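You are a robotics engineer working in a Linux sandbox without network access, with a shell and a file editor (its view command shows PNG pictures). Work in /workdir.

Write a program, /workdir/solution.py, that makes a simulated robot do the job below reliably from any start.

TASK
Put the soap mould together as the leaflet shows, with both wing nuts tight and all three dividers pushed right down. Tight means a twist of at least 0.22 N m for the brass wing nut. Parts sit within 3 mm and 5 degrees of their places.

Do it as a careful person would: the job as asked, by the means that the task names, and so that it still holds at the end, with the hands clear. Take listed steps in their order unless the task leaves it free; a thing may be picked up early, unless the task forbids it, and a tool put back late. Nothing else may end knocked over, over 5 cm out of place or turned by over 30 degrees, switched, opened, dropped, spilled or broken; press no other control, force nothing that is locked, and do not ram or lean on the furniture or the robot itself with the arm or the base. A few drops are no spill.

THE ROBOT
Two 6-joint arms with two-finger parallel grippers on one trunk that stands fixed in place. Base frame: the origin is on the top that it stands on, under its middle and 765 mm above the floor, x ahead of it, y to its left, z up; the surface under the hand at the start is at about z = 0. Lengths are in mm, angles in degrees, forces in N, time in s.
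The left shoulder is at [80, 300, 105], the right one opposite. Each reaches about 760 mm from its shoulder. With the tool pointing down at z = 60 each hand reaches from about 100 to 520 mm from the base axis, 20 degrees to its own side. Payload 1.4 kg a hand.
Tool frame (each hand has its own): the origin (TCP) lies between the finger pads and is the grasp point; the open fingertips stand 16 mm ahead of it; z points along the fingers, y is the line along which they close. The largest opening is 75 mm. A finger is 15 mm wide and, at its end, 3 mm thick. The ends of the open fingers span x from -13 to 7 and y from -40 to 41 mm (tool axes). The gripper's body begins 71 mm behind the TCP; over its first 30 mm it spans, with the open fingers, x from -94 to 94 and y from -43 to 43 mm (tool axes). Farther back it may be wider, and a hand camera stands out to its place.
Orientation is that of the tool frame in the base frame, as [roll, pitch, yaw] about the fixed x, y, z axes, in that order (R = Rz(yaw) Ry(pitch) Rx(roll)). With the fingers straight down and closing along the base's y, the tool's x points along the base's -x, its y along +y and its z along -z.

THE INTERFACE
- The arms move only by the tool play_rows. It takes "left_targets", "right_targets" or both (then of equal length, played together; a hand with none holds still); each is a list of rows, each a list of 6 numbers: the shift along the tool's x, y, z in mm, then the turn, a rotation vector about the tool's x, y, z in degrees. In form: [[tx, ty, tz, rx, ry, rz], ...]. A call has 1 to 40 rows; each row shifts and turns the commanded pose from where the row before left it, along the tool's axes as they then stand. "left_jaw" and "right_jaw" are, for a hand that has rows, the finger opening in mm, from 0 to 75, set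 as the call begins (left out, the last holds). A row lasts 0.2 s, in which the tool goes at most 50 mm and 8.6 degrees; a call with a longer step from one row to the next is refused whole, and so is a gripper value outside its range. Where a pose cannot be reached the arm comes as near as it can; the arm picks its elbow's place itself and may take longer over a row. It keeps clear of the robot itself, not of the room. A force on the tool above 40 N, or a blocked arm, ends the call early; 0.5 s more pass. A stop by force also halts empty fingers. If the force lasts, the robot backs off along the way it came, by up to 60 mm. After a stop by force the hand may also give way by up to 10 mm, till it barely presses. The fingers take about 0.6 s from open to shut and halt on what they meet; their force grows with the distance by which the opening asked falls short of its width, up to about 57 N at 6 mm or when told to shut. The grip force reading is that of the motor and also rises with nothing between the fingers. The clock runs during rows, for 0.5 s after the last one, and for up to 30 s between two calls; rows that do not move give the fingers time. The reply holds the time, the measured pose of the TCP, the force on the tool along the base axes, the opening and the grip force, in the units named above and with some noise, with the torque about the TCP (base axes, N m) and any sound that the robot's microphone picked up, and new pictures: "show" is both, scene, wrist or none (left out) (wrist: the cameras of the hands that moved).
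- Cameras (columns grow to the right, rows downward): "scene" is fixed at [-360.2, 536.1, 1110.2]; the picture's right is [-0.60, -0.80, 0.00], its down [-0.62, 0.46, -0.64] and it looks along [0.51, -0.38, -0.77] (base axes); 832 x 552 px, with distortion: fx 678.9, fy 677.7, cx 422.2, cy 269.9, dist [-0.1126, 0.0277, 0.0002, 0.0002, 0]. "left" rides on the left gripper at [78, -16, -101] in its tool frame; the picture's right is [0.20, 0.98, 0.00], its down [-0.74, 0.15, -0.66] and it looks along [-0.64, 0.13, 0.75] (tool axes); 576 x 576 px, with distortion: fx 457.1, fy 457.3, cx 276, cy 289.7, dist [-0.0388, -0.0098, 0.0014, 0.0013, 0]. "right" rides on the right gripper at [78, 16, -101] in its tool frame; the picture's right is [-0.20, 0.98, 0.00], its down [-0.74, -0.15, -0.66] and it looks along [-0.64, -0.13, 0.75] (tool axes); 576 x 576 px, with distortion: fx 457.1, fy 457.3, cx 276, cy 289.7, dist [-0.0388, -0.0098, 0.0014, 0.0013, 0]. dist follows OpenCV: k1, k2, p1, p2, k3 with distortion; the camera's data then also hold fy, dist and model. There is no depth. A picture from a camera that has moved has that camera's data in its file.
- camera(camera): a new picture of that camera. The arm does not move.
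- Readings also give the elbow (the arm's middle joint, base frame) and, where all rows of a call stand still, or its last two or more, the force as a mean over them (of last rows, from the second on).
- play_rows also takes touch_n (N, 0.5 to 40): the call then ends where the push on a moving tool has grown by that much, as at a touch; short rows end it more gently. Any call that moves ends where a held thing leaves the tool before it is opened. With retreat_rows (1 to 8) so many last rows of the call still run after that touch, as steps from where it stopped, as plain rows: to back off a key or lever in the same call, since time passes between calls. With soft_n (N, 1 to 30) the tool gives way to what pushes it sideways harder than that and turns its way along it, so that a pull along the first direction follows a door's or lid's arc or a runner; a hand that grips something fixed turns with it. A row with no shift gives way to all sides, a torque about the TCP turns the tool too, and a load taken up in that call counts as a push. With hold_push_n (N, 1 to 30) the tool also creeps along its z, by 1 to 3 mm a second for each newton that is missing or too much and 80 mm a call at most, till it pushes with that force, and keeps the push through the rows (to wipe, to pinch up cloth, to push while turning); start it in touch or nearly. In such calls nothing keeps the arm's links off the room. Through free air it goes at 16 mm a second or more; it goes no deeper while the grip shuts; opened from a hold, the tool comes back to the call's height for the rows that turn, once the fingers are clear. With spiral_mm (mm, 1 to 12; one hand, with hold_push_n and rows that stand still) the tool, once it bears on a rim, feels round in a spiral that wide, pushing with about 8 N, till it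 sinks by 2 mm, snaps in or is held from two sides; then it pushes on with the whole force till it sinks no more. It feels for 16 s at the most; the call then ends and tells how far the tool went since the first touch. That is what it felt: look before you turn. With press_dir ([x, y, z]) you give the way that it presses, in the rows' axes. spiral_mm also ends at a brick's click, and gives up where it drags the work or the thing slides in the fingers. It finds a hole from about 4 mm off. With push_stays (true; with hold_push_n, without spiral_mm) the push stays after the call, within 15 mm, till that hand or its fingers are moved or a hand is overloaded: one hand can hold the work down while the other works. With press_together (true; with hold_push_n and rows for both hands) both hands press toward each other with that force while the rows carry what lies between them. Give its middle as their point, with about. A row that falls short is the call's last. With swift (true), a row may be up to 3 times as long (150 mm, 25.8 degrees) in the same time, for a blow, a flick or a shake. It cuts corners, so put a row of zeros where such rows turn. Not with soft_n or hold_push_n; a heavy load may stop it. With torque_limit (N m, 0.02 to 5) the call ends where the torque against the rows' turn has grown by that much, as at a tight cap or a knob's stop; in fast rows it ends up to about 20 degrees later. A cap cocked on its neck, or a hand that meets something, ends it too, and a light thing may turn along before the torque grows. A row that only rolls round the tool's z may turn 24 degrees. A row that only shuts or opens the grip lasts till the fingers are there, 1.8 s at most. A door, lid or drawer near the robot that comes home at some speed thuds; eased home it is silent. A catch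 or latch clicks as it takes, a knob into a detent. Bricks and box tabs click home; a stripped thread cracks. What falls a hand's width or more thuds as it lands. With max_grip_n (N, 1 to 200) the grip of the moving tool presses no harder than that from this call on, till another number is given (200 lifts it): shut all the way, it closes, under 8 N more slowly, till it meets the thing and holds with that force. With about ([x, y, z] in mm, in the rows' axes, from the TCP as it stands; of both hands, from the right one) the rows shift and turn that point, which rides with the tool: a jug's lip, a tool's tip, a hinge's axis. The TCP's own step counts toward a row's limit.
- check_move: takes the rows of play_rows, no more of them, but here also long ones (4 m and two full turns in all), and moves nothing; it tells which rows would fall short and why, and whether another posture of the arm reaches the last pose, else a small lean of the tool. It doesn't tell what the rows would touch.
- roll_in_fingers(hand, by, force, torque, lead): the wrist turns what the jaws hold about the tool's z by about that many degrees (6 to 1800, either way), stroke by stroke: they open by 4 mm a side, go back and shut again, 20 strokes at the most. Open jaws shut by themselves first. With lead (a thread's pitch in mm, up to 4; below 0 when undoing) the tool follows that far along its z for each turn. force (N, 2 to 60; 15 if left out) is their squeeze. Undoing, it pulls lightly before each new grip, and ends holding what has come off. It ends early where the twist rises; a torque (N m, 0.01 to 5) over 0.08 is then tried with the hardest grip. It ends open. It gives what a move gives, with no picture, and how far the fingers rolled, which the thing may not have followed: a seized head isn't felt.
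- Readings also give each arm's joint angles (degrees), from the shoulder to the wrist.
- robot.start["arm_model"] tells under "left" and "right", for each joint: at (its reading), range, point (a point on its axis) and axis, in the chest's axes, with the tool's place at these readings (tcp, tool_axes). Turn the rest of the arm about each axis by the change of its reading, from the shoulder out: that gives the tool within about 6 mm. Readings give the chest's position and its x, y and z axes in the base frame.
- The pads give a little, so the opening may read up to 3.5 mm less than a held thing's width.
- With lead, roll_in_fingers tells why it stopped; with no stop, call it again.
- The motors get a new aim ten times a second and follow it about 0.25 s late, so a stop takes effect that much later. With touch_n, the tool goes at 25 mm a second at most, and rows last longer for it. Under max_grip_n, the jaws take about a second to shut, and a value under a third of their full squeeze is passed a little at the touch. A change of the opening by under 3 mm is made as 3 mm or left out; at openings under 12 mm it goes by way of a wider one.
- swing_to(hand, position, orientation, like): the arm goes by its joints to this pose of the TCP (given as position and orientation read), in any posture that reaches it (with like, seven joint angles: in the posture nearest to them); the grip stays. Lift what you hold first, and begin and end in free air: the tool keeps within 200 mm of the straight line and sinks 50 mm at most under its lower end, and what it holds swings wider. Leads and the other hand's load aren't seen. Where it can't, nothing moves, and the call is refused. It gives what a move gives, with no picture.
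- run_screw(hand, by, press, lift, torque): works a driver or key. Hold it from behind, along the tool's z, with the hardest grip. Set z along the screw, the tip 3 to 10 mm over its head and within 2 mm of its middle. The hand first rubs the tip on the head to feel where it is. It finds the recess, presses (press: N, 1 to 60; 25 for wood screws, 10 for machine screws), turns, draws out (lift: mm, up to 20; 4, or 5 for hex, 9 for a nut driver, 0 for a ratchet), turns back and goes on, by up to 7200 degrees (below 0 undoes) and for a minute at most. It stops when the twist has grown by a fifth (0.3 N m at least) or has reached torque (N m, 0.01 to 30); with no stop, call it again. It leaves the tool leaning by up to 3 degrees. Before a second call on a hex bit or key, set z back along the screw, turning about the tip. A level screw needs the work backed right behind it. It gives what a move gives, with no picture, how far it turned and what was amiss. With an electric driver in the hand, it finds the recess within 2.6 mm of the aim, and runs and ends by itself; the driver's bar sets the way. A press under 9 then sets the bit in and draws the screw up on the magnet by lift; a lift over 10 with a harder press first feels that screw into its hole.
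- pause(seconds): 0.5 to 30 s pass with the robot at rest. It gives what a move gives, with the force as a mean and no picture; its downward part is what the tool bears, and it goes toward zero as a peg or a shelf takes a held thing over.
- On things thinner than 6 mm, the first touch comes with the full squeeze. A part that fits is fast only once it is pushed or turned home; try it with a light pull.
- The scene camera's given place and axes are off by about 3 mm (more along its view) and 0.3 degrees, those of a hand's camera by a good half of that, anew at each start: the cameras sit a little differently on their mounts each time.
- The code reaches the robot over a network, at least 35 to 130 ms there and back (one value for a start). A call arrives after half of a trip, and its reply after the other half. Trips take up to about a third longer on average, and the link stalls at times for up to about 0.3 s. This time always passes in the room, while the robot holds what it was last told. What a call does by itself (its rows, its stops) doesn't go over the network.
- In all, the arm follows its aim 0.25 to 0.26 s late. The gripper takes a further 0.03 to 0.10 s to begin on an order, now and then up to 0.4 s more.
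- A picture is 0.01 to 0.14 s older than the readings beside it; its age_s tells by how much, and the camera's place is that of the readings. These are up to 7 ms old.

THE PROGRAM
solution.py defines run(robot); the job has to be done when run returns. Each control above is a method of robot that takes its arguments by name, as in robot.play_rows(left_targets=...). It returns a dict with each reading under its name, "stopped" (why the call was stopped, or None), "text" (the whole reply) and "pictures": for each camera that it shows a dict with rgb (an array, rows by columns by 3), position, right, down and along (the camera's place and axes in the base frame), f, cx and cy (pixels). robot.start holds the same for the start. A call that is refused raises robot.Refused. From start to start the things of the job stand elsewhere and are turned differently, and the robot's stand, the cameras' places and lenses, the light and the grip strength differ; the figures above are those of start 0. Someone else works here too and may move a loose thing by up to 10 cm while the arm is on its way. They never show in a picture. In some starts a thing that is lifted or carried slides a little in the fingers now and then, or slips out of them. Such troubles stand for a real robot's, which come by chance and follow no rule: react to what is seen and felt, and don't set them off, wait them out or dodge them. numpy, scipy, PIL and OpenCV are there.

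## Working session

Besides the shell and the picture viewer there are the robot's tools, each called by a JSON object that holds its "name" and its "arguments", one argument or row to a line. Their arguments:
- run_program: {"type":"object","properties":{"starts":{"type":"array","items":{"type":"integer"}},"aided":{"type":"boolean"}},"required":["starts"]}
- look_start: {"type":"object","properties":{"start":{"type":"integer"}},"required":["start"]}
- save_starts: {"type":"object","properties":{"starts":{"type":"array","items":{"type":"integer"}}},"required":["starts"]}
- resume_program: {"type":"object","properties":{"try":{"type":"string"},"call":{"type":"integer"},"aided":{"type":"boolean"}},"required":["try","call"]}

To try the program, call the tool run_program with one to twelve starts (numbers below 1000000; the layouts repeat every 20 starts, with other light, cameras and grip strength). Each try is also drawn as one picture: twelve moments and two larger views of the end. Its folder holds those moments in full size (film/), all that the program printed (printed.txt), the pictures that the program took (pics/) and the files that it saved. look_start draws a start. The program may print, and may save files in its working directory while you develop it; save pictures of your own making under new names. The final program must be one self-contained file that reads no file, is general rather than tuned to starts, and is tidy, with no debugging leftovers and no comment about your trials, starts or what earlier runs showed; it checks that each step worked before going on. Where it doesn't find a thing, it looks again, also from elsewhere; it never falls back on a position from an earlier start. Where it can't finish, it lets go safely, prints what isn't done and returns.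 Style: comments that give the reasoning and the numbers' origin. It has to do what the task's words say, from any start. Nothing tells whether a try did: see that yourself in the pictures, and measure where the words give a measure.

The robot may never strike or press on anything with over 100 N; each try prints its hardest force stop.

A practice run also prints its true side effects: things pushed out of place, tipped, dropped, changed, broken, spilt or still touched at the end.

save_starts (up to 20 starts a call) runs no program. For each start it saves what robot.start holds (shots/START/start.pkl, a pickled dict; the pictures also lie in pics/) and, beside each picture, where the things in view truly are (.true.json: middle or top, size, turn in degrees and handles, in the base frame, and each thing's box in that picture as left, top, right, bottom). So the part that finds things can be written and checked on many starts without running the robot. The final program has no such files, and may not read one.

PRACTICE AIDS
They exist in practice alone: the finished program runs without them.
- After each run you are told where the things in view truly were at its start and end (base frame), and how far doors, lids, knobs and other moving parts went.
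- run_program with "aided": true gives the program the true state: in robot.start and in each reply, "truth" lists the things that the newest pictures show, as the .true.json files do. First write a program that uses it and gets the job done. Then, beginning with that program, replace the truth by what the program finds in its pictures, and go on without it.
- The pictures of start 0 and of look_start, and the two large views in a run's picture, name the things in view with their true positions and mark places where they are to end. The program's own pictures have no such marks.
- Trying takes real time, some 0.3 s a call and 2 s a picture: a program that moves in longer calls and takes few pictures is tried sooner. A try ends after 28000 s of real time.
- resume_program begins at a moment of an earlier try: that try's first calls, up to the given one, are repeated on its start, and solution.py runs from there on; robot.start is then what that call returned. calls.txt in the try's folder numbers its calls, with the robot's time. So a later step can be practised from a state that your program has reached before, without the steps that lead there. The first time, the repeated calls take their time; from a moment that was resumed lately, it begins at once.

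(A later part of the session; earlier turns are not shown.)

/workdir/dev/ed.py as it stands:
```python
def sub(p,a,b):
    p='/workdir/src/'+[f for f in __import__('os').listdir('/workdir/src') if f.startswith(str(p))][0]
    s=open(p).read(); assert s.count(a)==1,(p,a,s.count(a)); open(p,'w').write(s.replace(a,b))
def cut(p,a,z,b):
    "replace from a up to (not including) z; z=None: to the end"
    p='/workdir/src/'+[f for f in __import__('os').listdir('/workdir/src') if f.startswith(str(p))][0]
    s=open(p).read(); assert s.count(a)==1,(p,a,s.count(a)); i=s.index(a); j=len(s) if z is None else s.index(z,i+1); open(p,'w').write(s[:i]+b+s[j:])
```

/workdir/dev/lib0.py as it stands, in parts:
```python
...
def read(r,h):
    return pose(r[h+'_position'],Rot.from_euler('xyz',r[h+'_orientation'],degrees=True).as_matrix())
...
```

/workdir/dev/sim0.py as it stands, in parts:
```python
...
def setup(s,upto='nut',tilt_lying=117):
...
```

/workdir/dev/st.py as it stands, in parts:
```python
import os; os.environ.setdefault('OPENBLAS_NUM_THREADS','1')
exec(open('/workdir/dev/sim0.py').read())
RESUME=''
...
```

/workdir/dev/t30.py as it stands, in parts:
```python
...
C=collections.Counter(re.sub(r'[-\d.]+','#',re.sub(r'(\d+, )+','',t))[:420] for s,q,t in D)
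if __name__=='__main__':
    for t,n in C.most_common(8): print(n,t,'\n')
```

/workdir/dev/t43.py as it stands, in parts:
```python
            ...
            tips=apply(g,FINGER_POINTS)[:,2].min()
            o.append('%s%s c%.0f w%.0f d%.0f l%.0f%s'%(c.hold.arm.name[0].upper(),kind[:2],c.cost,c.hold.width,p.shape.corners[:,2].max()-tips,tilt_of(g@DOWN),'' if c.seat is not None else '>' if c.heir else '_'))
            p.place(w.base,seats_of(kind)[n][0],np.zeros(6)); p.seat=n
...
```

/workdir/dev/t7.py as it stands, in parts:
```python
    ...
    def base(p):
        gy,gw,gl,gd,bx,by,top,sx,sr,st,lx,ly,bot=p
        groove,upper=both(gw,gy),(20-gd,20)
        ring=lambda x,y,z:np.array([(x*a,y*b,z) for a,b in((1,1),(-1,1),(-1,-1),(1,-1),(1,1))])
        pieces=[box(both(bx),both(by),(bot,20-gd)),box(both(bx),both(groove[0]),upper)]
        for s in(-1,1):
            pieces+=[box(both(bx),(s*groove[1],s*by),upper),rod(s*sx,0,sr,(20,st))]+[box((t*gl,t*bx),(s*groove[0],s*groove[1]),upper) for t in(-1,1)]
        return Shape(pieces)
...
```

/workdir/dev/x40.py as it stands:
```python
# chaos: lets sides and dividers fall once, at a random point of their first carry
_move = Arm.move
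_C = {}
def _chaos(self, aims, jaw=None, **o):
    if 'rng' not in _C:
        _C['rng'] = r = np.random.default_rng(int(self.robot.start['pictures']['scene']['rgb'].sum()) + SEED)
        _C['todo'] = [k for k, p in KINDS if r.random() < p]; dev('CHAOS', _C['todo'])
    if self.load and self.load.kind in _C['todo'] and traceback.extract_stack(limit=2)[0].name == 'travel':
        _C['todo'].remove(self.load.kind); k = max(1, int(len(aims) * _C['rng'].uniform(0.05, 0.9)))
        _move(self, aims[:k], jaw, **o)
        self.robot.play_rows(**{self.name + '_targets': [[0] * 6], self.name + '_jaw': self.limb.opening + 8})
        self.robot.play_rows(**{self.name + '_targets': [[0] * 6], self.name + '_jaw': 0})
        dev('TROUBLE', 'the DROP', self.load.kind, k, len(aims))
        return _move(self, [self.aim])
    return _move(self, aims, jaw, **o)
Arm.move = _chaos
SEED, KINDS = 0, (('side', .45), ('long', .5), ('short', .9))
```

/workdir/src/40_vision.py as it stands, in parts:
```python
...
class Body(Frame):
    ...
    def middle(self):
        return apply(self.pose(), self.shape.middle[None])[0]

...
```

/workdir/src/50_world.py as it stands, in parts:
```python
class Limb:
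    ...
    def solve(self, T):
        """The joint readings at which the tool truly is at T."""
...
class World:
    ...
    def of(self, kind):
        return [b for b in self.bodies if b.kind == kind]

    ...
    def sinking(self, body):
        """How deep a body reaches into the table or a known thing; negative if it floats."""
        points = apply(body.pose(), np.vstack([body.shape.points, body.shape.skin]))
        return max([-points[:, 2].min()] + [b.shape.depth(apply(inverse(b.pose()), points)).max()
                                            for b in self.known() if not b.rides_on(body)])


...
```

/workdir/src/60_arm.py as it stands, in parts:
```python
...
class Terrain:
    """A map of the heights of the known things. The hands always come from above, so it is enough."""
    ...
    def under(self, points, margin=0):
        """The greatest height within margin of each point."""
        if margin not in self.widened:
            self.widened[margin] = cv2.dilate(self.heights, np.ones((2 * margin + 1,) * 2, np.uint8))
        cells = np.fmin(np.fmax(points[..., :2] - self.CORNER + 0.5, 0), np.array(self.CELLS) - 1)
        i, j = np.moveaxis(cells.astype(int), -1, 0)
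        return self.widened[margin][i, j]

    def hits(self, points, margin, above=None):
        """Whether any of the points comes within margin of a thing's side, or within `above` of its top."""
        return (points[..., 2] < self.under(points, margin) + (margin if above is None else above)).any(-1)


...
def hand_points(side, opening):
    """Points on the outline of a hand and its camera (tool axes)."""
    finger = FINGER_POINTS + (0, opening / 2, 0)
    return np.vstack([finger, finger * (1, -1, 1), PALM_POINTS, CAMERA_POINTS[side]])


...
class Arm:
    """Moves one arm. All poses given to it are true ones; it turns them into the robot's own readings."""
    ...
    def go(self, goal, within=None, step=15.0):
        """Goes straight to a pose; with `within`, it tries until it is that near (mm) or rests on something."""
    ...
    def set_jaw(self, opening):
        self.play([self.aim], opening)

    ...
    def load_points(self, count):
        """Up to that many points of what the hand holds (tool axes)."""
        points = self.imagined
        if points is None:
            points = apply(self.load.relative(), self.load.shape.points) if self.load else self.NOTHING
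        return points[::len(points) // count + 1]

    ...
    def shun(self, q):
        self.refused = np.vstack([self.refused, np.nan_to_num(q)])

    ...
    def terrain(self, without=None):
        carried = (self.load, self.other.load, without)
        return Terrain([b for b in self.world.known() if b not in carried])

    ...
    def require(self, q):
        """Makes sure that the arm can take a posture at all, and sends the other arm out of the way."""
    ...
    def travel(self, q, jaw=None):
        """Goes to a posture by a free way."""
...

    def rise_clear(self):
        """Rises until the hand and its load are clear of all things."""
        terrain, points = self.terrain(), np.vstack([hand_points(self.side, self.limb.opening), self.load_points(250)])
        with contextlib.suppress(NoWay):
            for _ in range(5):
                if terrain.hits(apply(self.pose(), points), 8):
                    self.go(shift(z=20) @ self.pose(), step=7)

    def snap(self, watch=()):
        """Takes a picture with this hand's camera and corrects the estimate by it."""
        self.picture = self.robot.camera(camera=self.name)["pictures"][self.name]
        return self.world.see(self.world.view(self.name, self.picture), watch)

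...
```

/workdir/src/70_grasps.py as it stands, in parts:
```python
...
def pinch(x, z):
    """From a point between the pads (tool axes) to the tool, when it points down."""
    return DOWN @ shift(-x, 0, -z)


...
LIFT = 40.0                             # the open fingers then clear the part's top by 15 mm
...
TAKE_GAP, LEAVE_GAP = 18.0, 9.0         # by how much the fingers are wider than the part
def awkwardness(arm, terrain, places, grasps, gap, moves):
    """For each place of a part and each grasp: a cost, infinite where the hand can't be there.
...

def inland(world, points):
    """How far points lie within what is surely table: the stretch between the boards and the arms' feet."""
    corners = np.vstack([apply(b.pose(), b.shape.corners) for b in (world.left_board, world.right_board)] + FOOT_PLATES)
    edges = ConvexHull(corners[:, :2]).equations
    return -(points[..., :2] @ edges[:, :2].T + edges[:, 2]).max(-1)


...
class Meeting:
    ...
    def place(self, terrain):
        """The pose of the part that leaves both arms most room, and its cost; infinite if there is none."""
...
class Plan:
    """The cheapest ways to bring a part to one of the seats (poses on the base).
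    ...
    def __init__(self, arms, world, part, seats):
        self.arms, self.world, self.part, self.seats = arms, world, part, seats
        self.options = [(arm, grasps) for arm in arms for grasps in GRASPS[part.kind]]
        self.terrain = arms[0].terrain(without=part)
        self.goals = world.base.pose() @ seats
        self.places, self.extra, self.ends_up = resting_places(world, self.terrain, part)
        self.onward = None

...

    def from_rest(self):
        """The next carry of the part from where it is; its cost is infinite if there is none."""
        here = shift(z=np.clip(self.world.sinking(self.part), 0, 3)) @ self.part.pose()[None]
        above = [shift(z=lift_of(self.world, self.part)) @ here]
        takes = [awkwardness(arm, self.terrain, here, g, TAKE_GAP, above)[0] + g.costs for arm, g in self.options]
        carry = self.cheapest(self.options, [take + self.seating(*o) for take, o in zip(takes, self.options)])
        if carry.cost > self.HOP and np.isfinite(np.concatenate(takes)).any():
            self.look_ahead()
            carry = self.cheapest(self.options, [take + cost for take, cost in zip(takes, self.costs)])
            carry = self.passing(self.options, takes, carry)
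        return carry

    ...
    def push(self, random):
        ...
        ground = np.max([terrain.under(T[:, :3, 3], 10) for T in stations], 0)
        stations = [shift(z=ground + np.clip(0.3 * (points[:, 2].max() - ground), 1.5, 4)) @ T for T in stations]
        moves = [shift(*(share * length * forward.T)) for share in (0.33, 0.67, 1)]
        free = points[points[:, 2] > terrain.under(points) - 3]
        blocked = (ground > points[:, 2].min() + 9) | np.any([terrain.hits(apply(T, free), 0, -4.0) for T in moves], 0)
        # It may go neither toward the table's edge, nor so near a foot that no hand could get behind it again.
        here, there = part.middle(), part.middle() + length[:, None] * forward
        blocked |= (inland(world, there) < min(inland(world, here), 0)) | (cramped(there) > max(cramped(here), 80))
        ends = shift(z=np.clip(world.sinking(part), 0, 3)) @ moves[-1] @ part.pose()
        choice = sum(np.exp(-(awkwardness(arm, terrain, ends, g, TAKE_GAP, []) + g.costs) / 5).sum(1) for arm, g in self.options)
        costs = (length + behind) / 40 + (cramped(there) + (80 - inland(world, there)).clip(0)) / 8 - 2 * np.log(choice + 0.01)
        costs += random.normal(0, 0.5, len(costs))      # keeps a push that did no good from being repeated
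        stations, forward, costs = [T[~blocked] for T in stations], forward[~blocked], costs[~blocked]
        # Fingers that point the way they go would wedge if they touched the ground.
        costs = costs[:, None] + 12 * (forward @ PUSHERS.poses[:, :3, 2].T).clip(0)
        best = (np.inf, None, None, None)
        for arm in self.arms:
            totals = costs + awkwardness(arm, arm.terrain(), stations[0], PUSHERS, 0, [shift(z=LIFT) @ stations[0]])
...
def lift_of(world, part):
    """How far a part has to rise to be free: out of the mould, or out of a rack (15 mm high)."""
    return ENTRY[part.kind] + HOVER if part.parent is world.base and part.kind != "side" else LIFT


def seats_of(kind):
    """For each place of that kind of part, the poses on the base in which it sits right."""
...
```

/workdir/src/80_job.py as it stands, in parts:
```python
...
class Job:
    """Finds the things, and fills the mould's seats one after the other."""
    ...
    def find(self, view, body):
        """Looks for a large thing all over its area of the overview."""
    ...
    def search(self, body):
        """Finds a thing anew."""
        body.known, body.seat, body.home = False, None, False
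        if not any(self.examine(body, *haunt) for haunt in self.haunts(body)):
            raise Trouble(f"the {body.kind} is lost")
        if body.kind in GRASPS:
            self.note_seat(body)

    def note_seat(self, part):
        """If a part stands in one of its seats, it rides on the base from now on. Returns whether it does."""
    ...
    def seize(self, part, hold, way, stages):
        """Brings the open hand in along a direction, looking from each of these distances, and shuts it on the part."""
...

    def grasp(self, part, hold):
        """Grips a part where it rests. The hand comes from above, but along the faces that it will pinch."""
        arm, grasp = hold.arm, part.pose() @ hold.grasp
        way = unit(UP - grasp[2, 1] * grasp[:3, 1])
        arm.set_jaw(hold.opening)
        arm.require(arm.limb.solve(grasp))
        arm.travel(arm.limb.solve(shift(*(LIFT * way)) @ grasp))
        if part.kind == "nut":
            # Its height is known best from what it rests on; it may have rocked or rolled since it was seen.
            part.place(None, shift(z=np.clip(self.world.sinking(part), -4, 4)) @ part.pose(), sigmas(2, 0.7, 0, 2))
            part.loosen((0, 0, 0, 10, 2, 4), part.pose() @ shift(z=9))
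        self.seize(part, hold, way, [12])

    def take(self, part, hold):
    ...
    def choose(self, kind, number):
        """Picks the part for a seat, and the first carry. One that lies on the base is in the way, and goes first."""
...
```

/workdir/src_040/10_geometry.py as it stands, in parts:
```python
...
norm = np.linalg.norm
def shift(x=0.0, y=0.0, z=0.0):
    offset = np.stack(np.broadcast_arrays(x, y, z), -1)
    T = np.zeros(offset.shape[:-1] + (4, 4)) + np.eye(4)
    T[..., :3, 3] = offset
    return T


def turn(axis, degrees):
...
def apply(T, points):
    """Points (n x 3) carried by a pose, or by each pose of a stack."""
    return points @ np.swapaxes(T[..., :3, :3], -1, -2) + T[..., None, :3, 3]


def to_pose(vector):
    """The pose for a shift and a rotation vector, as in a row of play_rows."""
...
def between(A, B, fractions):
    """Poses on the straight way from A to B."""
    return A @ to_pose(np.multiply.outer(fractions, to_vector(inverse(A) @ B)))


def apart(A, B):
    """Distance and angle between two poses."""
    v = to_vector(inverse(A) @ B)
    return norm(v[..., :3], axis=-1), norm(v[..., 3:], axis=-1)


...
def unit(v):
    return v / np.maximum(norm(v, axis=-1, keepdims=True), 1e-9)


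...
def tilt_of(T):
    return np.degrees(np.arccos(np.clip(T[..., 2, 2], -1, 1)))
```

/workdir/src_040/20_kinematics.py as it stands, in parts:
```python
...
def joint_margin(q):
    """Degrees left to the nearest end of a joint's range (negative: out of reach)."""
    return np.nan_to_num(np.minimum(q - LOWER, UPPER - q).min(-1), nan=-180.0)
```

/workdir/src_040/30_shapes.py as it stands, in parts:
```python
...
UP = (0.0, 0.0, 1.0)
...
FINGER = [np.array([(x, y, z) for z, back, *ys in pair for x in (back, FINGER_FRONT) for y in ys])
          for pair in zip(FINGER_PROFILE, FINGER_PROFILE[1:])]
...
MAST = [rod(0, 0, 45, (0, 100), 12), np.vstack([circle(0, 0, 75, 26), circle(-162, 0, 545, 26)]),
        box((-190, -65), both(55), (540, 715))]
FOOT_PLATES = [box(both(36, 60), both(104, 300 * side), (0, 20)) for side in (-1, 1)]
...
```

View /workdir/v/a.png

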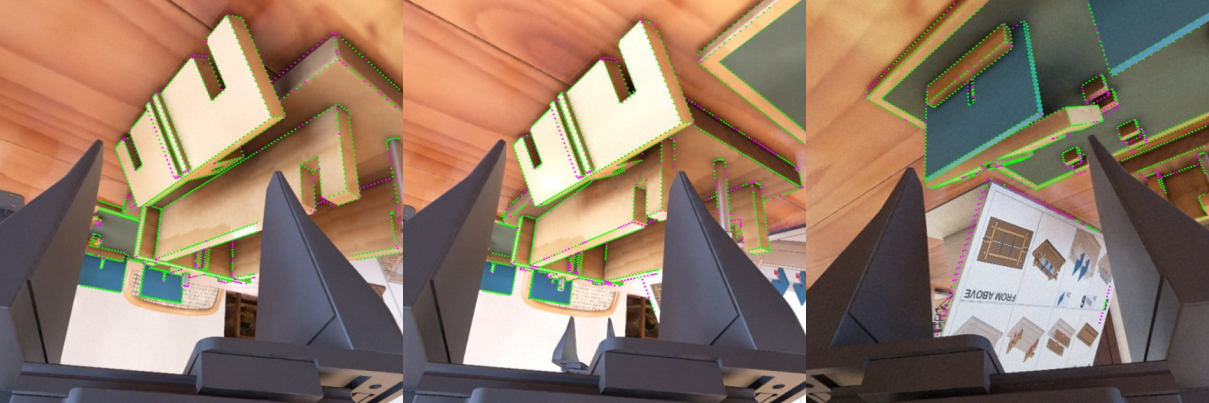

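```bash
cd /workdir && python3 - <<'EOF'
import glob,re,numpy as np
for f in sorted(glob.glob('runs/0[2-4]*/log.txt')):
    o=[];last='';g=''
    for l in open(f):
        w=l.split()
        if len(w)<4: continue
        if w[2]=='carry': last=w[3]; 
        if w[2]=='gripped': g=w[1]+'/w'+w[9][:2]
        if 'TROUBLE' in l and re.search('slipped|twisted|slid',l): o.append('%s %s %s@%s'%(w[4],w[5] if w[5]!='has' else 'slid',g,w[1]))
        if 'TROUBLE' in l and re.search('[A-Z]{4}',' '.join(w[3:])): o.append('CHAOS')
        if w[2]=='gauge' and w[3]=='True':
            v=np.array(l[l.find('[')+1:l.find(']')].split(),float)
            if np.linalg.norm(v[:3])>9: o.append('%s moved %.0f/%.0f %s@%s'%(last,np.linalg.norm(v[:3]),np.linalg.norm(v[3:]),g,w[1]))
    if o and 'CHAOS' not in o: print(f[5:-8],'; '.join(o)[:170])
EOF
ls -d runs/0[2-4]* | cut -c6-8 | uniq -c | tr -s ' \n' ' '; python3 -c "import mujoco" ; python3 -c "import numba"; which gcc g++ cc; ls dev/x*.py | tr '\n' ' '; head -3 dev/x3[5-9].py dev/x40.py | grep -E "^#|==>" | head -20
```

```text
022_start1 nut twisted 520s/w12@526s; nut slid 841s/w10@843s; nut slid 1034s/w15@1035s
022_start3 end slipped 237s/w28@241s; nut twisted 636s/w14@638s; nut slid 922s/w11@923s; nut slid 985s/w11@987s; nut slid 1046s/w11@1048s; nut slid 1104s/w11@1106s; nut slid 1167s/w
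022_start4 nut twisted 573s/w13@588s
022_start6 nut slid 308s/w14@310s; nut twisted 413s/w13@415s; nut slipped 456s/w44@461s; nut slid 536s/w15@538s; nut slipped 713s/w44@715s; nut slid 781s/w10@792s
022_start7 nut slid 598s/w11@600s; nut slid 654s/w11@656s; nut slid 708s/w12@710s
022_start8 nut twisted 521s/w12@529s; nut slid 722s/w14@724s; nut slipped 722s/w14@727s
022_start9 nut slid 630s/w15@632s
026_start10 short slid 1215s/w3.@1383s
026_start18 long slid 1236s/w3.@1767s
028_start18 short moved 19/15 1026s/w2.@1240s; short moved 17/16 1026s/w2.@1247s; short moved 19/16 1348s/w2.@1560s; short moved 16/16 1348s/w2.@1568s; short moved 13/11 1670s/w3.@18
029_start10 nut slipped 598s/w10@600s
029_start14 nut slid 500s/w10@502s
029_start19 end slipped 127s/w27@131s; nut slipped 359s/w10@360s; nut slipped 393s/w44@400s; nut slid 443s/w10@444s
029_start9 short moved 21/18 736s/w2.@782s; short moved 20/17 736s/w2.@789s
034_start20 end slipped 134s/w28@138s; end moved 18/21 177s/w29@194s
034_start22 end slipped 139s/w28@141s; end moved 9/3 180s/w27@203s
034_start28 side moved 13/1 96s/w11@98s
040_start23 end moved 31/31 212s/w29@245s
041_start74 long moved 23/6 799s/w3.@808s
042_start61 end slipped 197s/w29@199s
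042_start65 end twisted 181s/w29@183s; end slipped 181s/w29@195s
042_start67 side moved 24/0 60s/w11@62s
042_start70 side moved 15/2 99s/w11@101s; end slipped 142s/w28@147s; nut slid 616s/w10@618s
042_start72 nut slipped 588s/w10@593s
042_start76 side moved 36/0 60s/w11@61s; end slipped 179s/w29@187s
 1 020 8 021 8 022 1 023 1 024 1 025 10 026 1 027 1 028 10 029 1 030 1 031 1 032 1 033 8 034 1 035 10 036 10 037 1 038 12 040 12 041 12 042 dev/x1.py dev/x2.py dev/x20.py dev/x3.py dev/x30.py dev/x4.py dev/x40.py dev/x41.py dev/x42.py dev/x5.py ==> dev/x40.py <==
# chaos: lets sides and dividers fall once, at a random point of their first carryTraceback (most recent call last):
  File "<string>", line 1, in <module>
    import numba
ModuleNotFoundError: No module named 'numba'
which: no gcc in (/usr/local/sbin:/usr/local/bin:/usr/sbin:/usr/bin:/sbin:/bin)
which: no g++ in (/usr/local/sbin:/usr/local/bin:/usr/sbin:/usr/bin:/sbin:/bin)
which: no cc in (/usr/local/sbin:/usr/local/bin:/usr/sbin:/usr/bin:/sbin:/bin)
head: cannot open 'dev/x3[5-9].py' for reading: No such file or directory
```

```bash
cd /workdir && python3 -c "import mujoco; print(mujoco.__version__)"; cat dev/x40.py; head -c 900 dev/x30.py
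```

```text
3.10.0
# chaos: lets sides and dividers fall once, at a random point of their first carry
_move = Arm.move
_C = {}
def _chaos(self, aims, jaw=None, **o):
    if 'rng' not in _C:
        _C['rng'] = r = np.random.default_rng(int(self.robot.start['pictures']['scene']['rgb'].sum()) + SEED)
        _C['todo'] = [k for k, p in KINDS if r.random() < p]; dev('CHAOS', _C['todo'])
    if self.load and self.load.kind in _C['todo'] and traceback.extract_stack(limit=2)[0].name == 'travel':
        _C['todo'].remove(self.load.kind); k = max(1, int(len(aims) * _C['rng'].uniform(0.05, 0.9)))
        _move(self, aims[:k], jaw, **o)
        self.robot.play_rows(**{self.name + '_targets': [[0] * 6], self.name + '_jaw': self.limb.opening + 8})
        self.robot.play_rows(**{self.name + '_targets': [[0] * 6], self.name + '_jaw': 0})
        dev('TROUBLE', 'the DROP', self.load.kind, k, len(aims))
        return _move(self, [self.aim])
    return _move(self, aims, jaw, **o)
Arm.move = _chaos
SEED, KINDS = 0, (('side', .45), ('long', .5), ('short', .9))
def experiment(job):
    job.park()
    rnd = np.random.default_rng(0); out = []
    for arm, count in ((job.right, 900), (job.left, 300)):
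        N = 40000
        T = shift(rnd.uniform(60, 330, N), -arm.side * rnd.uniform(-480, 120, N), rnd.uniform(10, 260, N)) @ turn(Z, rnd.uniform(0, 360, N)) @ turn(Y, 65 * np.sqrt(rnd.uniform(0, 1, N))) @ turn(Z, rnd.uniform(0, 360, N)) @ DOWN
        q = solve_joints(arm.side, T); q = q[joint_margin(q) > 2]
        g = arm.own_gap(q, 75); q = q[(g > -25) & (g < 55) & (arm.gap_to_other(q) > 60)][:count]
        for k in q:
            path = np.linspace(arm.limb.joints.q, k, 13)[1:]
            aims = chain(arm.side, path)[-1]
            rows = to_vector(inverse(np.concatenate([[arm.aim], aims[:-1]])) @ aims)
            text = job.robot.r.check_move(**{arm.name + "_targets": rows.tolist()})["text"]
            out.append((arm.side, k, text))
    
```

```bash
cd /workdir && cp -r src src_042 && cat > /tmp/e4.py <<'EOF'
exec(open('dev/ed.py').read())
sub(70,'''def inland(world, points):''','''def run_ins(arm, terrain, part, tools, opening):
    """How the open hand gets to these poses on a resting part: straight down, and last along the faces that it will pinch.

    Returns the way back along those faces, and for how far it is to be followed; -1 if there is no way in.
    """
    ways, lengths = unit(UP - tools[:, 2:3, 1] * tools[:, :3, 1]), np.linspace(0, LIFT, 9)
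    poses = shift(*(ways.T[..., None] * lengths)) @ tools[:, None]
    points = apply(poses, hand_points(arm.side, opening))
    barred = terrain.hits(points, 2, 0.3) | (joint_margin(arm.limb.solve(poses)) < 1)
    good = ~np.logical_or.accumulate(barred & (lengths > 0), 1) & ~Terrain([part]).hits(points, 3, -5.0)
    return ways, np.where(good, lengths, -1).max(1)


def inland(world, points):''')
sub(70,'''    def from_rest(self):
        """The next carry of the part from where it is; its cost is infinite if there is none."""
        here = shift(z=np.clip(self.world.sinking(self.part), 0, 3)) @ self.part.pose()[None]
        above = [shift(z=lift_of(self.world, self.part)) @ here]
        takes = [awkwardness(arm, self.terrain, here, g, TAKE_GAP, above)[0] + g.costs for arm, g in self.options]
''','''    def taking(self, arm, grasps):
        """Costs of picking the part up where it is, with each grasp."""
        above = [shift(z=lift_of(self.world, self.part)) @ self.here[None]]
        costs = awkwardness(arm, self.terrain, self.here[None], grasps, TAKE_GAP, above)[0] + grasps.costs
        some = np.flatnonzero(np.isfinite(costs))
        _, lengths = run_ins(arm, self.terrain, self.part, self.here @ grasps.poses[some], min(grasps.width + TAKE_GAP, 75))
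        costs[some[lengths < 0]] = np.inf
        return costs

    def from_rest(self):
        """The next carry of the part from where it is; its cost is infinite if there is none."""
        takes = [self.taking(*option) for option in self.options]
''')
sub(70,'''        self.goals = world.base.pose() @ seats
''','''        self.here, self.goals = shift(z=np.clip(world.sinking(part), 0, 3)) @ part.pose(), world.base.pose() @ seats
''')
sub(70,'''        ends = shift(z=np.clip(world.sinking(part), 0, 3)) @ moves[-1] @ part.pose()
''','''        ends = moves[-1] @ self.here
''')
cut(80,'    def grasp(self, part, hold):','        if part.kind == "nut":\n            # Its height','''    def grasp(self, part, hold):
        """Grips a part where it rests."""
        arm, grasp = hold.arm, part.pose() @ hold.grasp
        raised = shift(z=np.clip(self.world.sinking(part), 0, 3)) @ grasp
        (way,), (length,) = run_ins(arm, arm.terrain(without=part), part, raised[None], hold.opening)
        arm.set_jaw(hold.opening)
        try:
            arm.require(arm.limb.solve(grasp))
            arm.travel(arm.limb.solve(arm.clear_above(shift(*(length * way[:2]), LIFT) @ grasp)))
        except NoWay:
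            arm.shun(arm.limb.solve(grasp))
            raise
''')
sub(80,'''        self.seize(part, hold, way, [12])
''','''        self.seize(part, hold, way, [12] if way[2] > 0.95 else [length, min(length, 12)])
''')
cut(60,'    def rise_clear(self):','    def snap(','''    def clear_above(self, pose):
        """That pose, raised as far as it takes for the hand and its load to be clear of all things."""
        points = np.vstack([hand_points(self.side, self.limb.opening), self.load_points(250)])
        poses = shift(z=np.arange(0, 101, 5.0)) @ pose
        return poses[np.argmin([*self.terrain().hits(apply(poses[:-1], points), 6), False])]

    def rise_clear(self):
        """Rises until the hand and its load are clear, with 10 mm to spare for the arm's sag."""
        with contextlib.suppress(NoWay):
            for _ in range(5):
                lack = (self.clear_above(self.pose()) - self.pose())[2, 3]
                if lack:
                    self.go(shift(z=min(lack + 10, 25)) @ self.pose(), step=7)

''')
EOF
python3 /tmp/e4.py; cat > dev/mj.py <<'EOF'
# offline bench built from my own shapes: drops and pushes
import os; os.environ.setdefault('OPENBLAS_NUM_THREADS','1')
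exec(open('/workdir/dev/sim0.py').read())
import mujoco
def _q(T): return np.roll(Rotation.from_matrix(T[:3,:3]).as_quat(),1)
class Bench:
    def __init__(s,w,part,opening=10,mu=.5):
        A=[];n=[0]
        def geom(p,extra=''):
            n[0]+=1; A.append('<mesh name="m%d" vertex="%s"/>'%(n[0],' '.join('%.5f'%v for v in p.ravel()/1000))); return '<geom type="mesh" mesh="m%d" %s/>'%(n[0],extra)
        st=''.join(geom(apply(b.pose(),p)) for b in w.bodies if b is not part for p in b.shape.pieces)+''.join(geom(p*(1,1,.4)) for p in FOOT_PLATES)+geom(MAST[0])
        pa=''.join(geom(p,'density="%d"'%(8000 if part.kind=='nut' else 700)) for p in part.shape.pieces)
        fs=''.join('<body mocap="true" pos="0 0 1">%s</body>'%''.join(geom(p*(1,k,1),'friction="1"') for p in FINGER) for k in(-1,1))
        s.m=mujoco.MjModel.from_xml_string('<mujoco><option timestep="0.001" cone="elliptic"/><default><geom friction="%g" solref="0.004 0.7"/></default><asset>%s</asset><worldbody><geom type="plane" size="2 2 .1"/>%s<body><freejoint/>%s</body>%s</worldbody></mujoco>'%(mu,''.join(A),st,pa,fs))
        s.d=mujoco.MjData(s.m); s.opening=opening
    def put(s,T,v=np.zeros(6)): s.d.qpos[:3]=T[:3,3]/1000; s.d.qpos[3:7]=_q(T); s.d.qvel[:6]=v
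    def pose(s):
        T=shift(*s.d.qpos[:3]*1000); T[:3,:3]=Rotation.from_quat(np.roll(s.d.qpos[3:7],-1)).as_matrix(); return T
    def settle(s):
        mujoco.mj_step(s.m,s.d,900)
        for _ in range(8): s.d.qvel[:]*=.3; mujoco.mj_step(s.m,s.d,60)
        return s.pose()
    def hand(s,T,opening=None):
        for i,k in enumerate((-1,1)): s.d.mocap_pos[i]=(T@shift(0,k*(opening or s.opening)/2))[:3,3]/1000; s.d.mocap_quat[i]=_q(T)
    def slide(s,a,b):
        for T in between(a,b,np.linspace(0,1,int(apart(a,b)[0]*3)+2)): s.hand(T); mujoco.mj_step(s.m,s.d,8)
    def push(s,first,way):
        last=shift(*way)@first; s.slide(shift(z=40)@first,first); s.slide(first,last); s.slide(last,shift(z=50)@last); s.hand(shift(z=1000)); return s.settle()
def scene(kind,seed):
    r=np.random.default_rng(seed); w,arms=setup(seed%20,kind)
    for a in arms: a.limb.joints.q=Arm.PARKED
    parts=w.of(kind); order=(1,0) if kind=='short' else range(len(parts)); k=r.integers(len(parts))
    if k: parts[0].place(w.base,seats_of(kind)[order[0]][0],np.zeros(6)); parts[0].seat=order[0]
    part,n=parts[k],order[k]; goals=w.base.pose()@seats_of(kind)[n]; A=part.pose(); B=goals[np.argmin(apart(goals,A)[1])]
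    if kind=='end' and k and r.random()<.7:
        M=shift(130,r.uniform(-60,100))@turn(Z,r.uniform(40,100)); A,B=(A,M) if r.random()<.6 else (M,B)
    T=between(A,B,np.clip(r.uniform(-.15,1.1),0,1))@to_pose(np.r_[r.normal(0,3,3),r.normal(0,8,3)])
    P=apply(T,part.shape.points); t=arms[0].terrain(without=part); T=shift(z=(t.under(P,8)-P[:,2]).max()+r.uniform(8,50))@T
    b=Bench(w,part,mu=r.uniform(.4,.9)); b.put(T,np.r_[r.normal(0,.08,3),r.normal(0,2,3)]); part.place(None,b.settle(),np.zeros(6))
    return w,arms,part,n,b,r
def recover(kind,seed,log):
    w,arms,part,n,b,r=scene(kind,seed); job=Job.__new__(Job); job.world,job.arms=w,arms; job.presses=collections.Counter()
    for other in w.of(kind):
        if other is not part and other.seat is None: other.seat=9
    for _ in range(7):
        m=part.middle(); log.append('(%.0f,%.0f,%.0f t%.0f)'%(*m,tilt_of(part.pose())))
        if job.note_seat(part): return True
        plan,carry=job.choose(kind,n)
        if plan.part is not part: return True
        if carry.cost>Plan.PUSH:
            arm,first,way=plan.push(r)
            if arm: part.place(None,b.push(first,way),np.zeros(6)); log.append('push'); continue
        log.append('c%.0f w%.0f'%(carry.cost,carry.hold.width)); return np.isfinite(carry.cost)
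    return False
if __name__=='__main__' and sys.argv[0].endswith('mj.py'):
    kind=sys.argv[1]; seeds=eval(sys.argv[2]); ok=0; t=time.time()
    for s in seeds:
        log=[]; good=recover(kind,s,log); ok+=good; print(s,'ok' if good else 'FAIL',*log,flush=True)
    print('TOTAL',kind,ok,len(seeds),'%.0fs'%(time.time()-t))
EOF
timeout 560 python3 dev/mj.py end "range(0,40)" > /tmp/a 2>&1 & timeout 560 python3 dev/mj.py end "range(40,80)" > /tmp/b 2>&1; wait; cat /tmp/a /tmp/b | grep -vE "ok \([^)]*\)( c[0-9]+ w[0-9]+)?$" | cut -c1-200
```

```text
4 ok (209,117,19 t33) push (221,140,19 t33) c24 w12
23 FAIL (282,-176,20 t56) cinf w12
30 ok (382,-116,20 t56) push (349,-126,20 t57) c30 w56
31 ok (166,24,10 t55) push (108,101,10 t55) c10 w30
32 ok (314,238,42 t153) push (284,240,42 t153) push (259,244,43 t146) c42 w30
37 ok (269,-157,23 t63) push (255,-165,23 t62) c24 w56
TOTAL end 39 40 96s
42 ok (349,-134,22 t49) push (382,-132,19 t53) c26 w56
45 ok (185,-17,16 t41) push (160,-112,10 t55) c41 w56
52 ok (164,0,10 t55) push (121,-30,10 t55) c18 w12
75 FAIL (303,172,58 t59) cinf w12
TOTAL end 39 40 83s
```

```bash
cd /workdir && ls && wc -l src/*.py && ls dev | tr '\n' ' ' && diff -r src src_042 | head -300
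```

```text
dev
pics
runs
shots
solution.py
src
src_018
src_022
src_029
src_037
src_040
src_042
start0
v
     8 src/00_head.py
   101 src/10_geometry.py
    62 src/20_kinematics.py
   230 src/30_shapes.py
   417 src/40_vision.py
   334 src/50_world.py
   426 src/60_arm.py
   483 src/70_grasps.py
   817 src/80_job.py
  2878 total
a1.py a2.py armerr.py armerr2.py build.py bundle.pkl bundle.py c1.py c2.py calls.py cams0.pkl col.py e1.py e2.py e3.py ed.py ends.py env.py fake.py final_037.py finger.py hooks.py j1.py lg.sh lib0.py meas.py mj.py mont.py nl.sh noscrew.py nutfit.py replay.py shapefit.py showb.py sides.py sim0.py sm.sh st.py t1.py t2.py t20.py t21.py t22.py t23.py t24.py t3.py t30.py t31.py t32.py t33.py t4.py t40.py t41.py t42.py t43.py t44.py t5.py t50.py t51.py t52.py t53.py t54.py t55.py t6.py t7.py t8.py t9.py t_scene.py topng.py vis0.py x1.py x2.py x20.py x3.py x30.py x4.py x40.py x41.py x42.py x5.py diff -r src/60_arm.py src_042/60_arm.py
353,358d352
<     def clear_above(self, pose):
<         """That pose, raised as far as it takes for the hand and its load to be clear of all things."""
<         points = np.vstack([hand_points(self.side, self.limb.opening), self.load_points(250)])
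<         poses = shift(z=np.arange(0, 101, 5.0)) @ pose
<         return poses[np.argmin([*self.terrain().hits(apply(poses[:-1], points), 6), False])]
< 
360c354,355
<         """Rises until the hand and its load are clear, with 10 mm to spare for the arm's sag."""
---
>         """Rises until the hand and its load are clear of all things."""
>         terrain, points = self.terrain(), np.vstack([hand_points(self.side, self.limb.opening), self.load_points(250)])
363,365c358,359
<                 lack = (self.clear_above(self.pose()) - self.pose())[2, 3]
<                 if lack:
<                     self.go(shift(z=min(lack + 10, 25)) @ self.pose(), step=7)
---
>                 if terrain.hits(apply(self.pose(), points), 8):
>                     self.go(shift(z=20) @ self.pose(), step=7)
diff -r src/70_grasps.py src_042/70_grasps.py
164,176d163
< def run_ins(arm, terrain, part, tools, opening):
<     """How the open hand gets to these poses on a resting part: straight down, and last along the faces that it will pinch.
< 
<     Returns the way back along those faces, and for how far it is to be followed; -1 if there is no way in.
<     """
<     ways, lengths = unit(UP - tools[:, 2:3, 1] * tools[:, :3, 1]), np.linspace(0, LIFT, 9)
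<     poses = shift(*(ways.T[..., None] * lengths)) @ tools[:, None]
<     points = apply(poses, hand_points(arm.side, opening))
<     barred = terrain.hits(points, 2, 0.3) | (joint_margin(arm.limb.solve(poses)) < 1)
<     good = ~np.logical_or.accumulate(barred & (lengths > 0), 1) & ~Terrain([part]).hits(points, 3, -5.0)
<     return ways, np.where(good, lengths, -1).max(1)
< 
< 
319c306
<         self.here, self.goals = shift(z=np.clip(world.sinking(part), 0, 3)) @ part.pose(), world.base.pose() @ seats
---
>         self.goals = world.base.pose() @ seats
379,387d365
<     def taking(self, arm, grasps):
<         """Costs of picking the part up where it is, with each grasp."""
<         above = [shift(z=lift_of(self.world, self.part)) @ self.here[None]]
<         costs = awkwardness(arm, self.terrain, self.here[None], grasps, TAKE_GAP, above)[0] + grasps.costs
<         some = np.flatnonzero(np.isfinite(costs))
<         _, lengths = run_ins(arm, self.terrain, self.part, self.here @ grasps.poses[some], min(grasps.width + TAKE_GAP, 75))
<         costs[some[lengths < 0]] = np.inf
<         return costs
< 
390c368,370
<         takes = [self.taking(*option) for option in self.options]
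---
>         here = shift(z=np.clip(self.world.sinking(self.part), 0, 3)) @ self.part.pose()[None]
>         above = [shift(z=lift_of(self.world, self.part)) @ here]
>         takes = [awkwardness(arm, self.terrain, here, g, TAKE_GAP, above)[0] + g.costs for arm, g in self.options]
438c418
<         ends = moves[-1] @ self.here
---
>         ends = shift(z=np.clip(world.sinking(part), 0, 3)) @ moves[-1] @ part.pose()
diff -r src/80_job.py src_042/80_job.py
441c441
<         """Grips a part where it rests."""
---
>         """Grips a part where it rests. The hand comes from above, but along the faces that it will pinch."""
443,444c443
<         raised = shift(z=np.clip(self.world.sinking(part), 0, 3)) @ grasp
<         (way,), (length,) = run_ins(arm, arm.terrain(without=part), part, raised[None], hold.opening)
---
>         way = unit(UP - grasp[2, 1] * grasp[:3, 1])
446,451c445,446
<         try:
<             arm.require(arm.limb.solve(grasp))
<             arm.travel(arm.limb.solve(arm.clear_above(shift(*(length * way[:2]), LIFT) @ grasp)))
<         except NoWay:
<             arm.shun(arm.limb.solve(grasp))
<             raise
---
>         arm.require(arm.limb.solve(grasp))
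>         arm.travel(arm.limb.solve(shift(*(LIFT * way)) @ grasp))
456c451
<         self.seize(part, hold, way, [12] if way[2] > 0.95 else [length, min(length, 12)])
---
>         self.seize(part, hold, way, [12])
```

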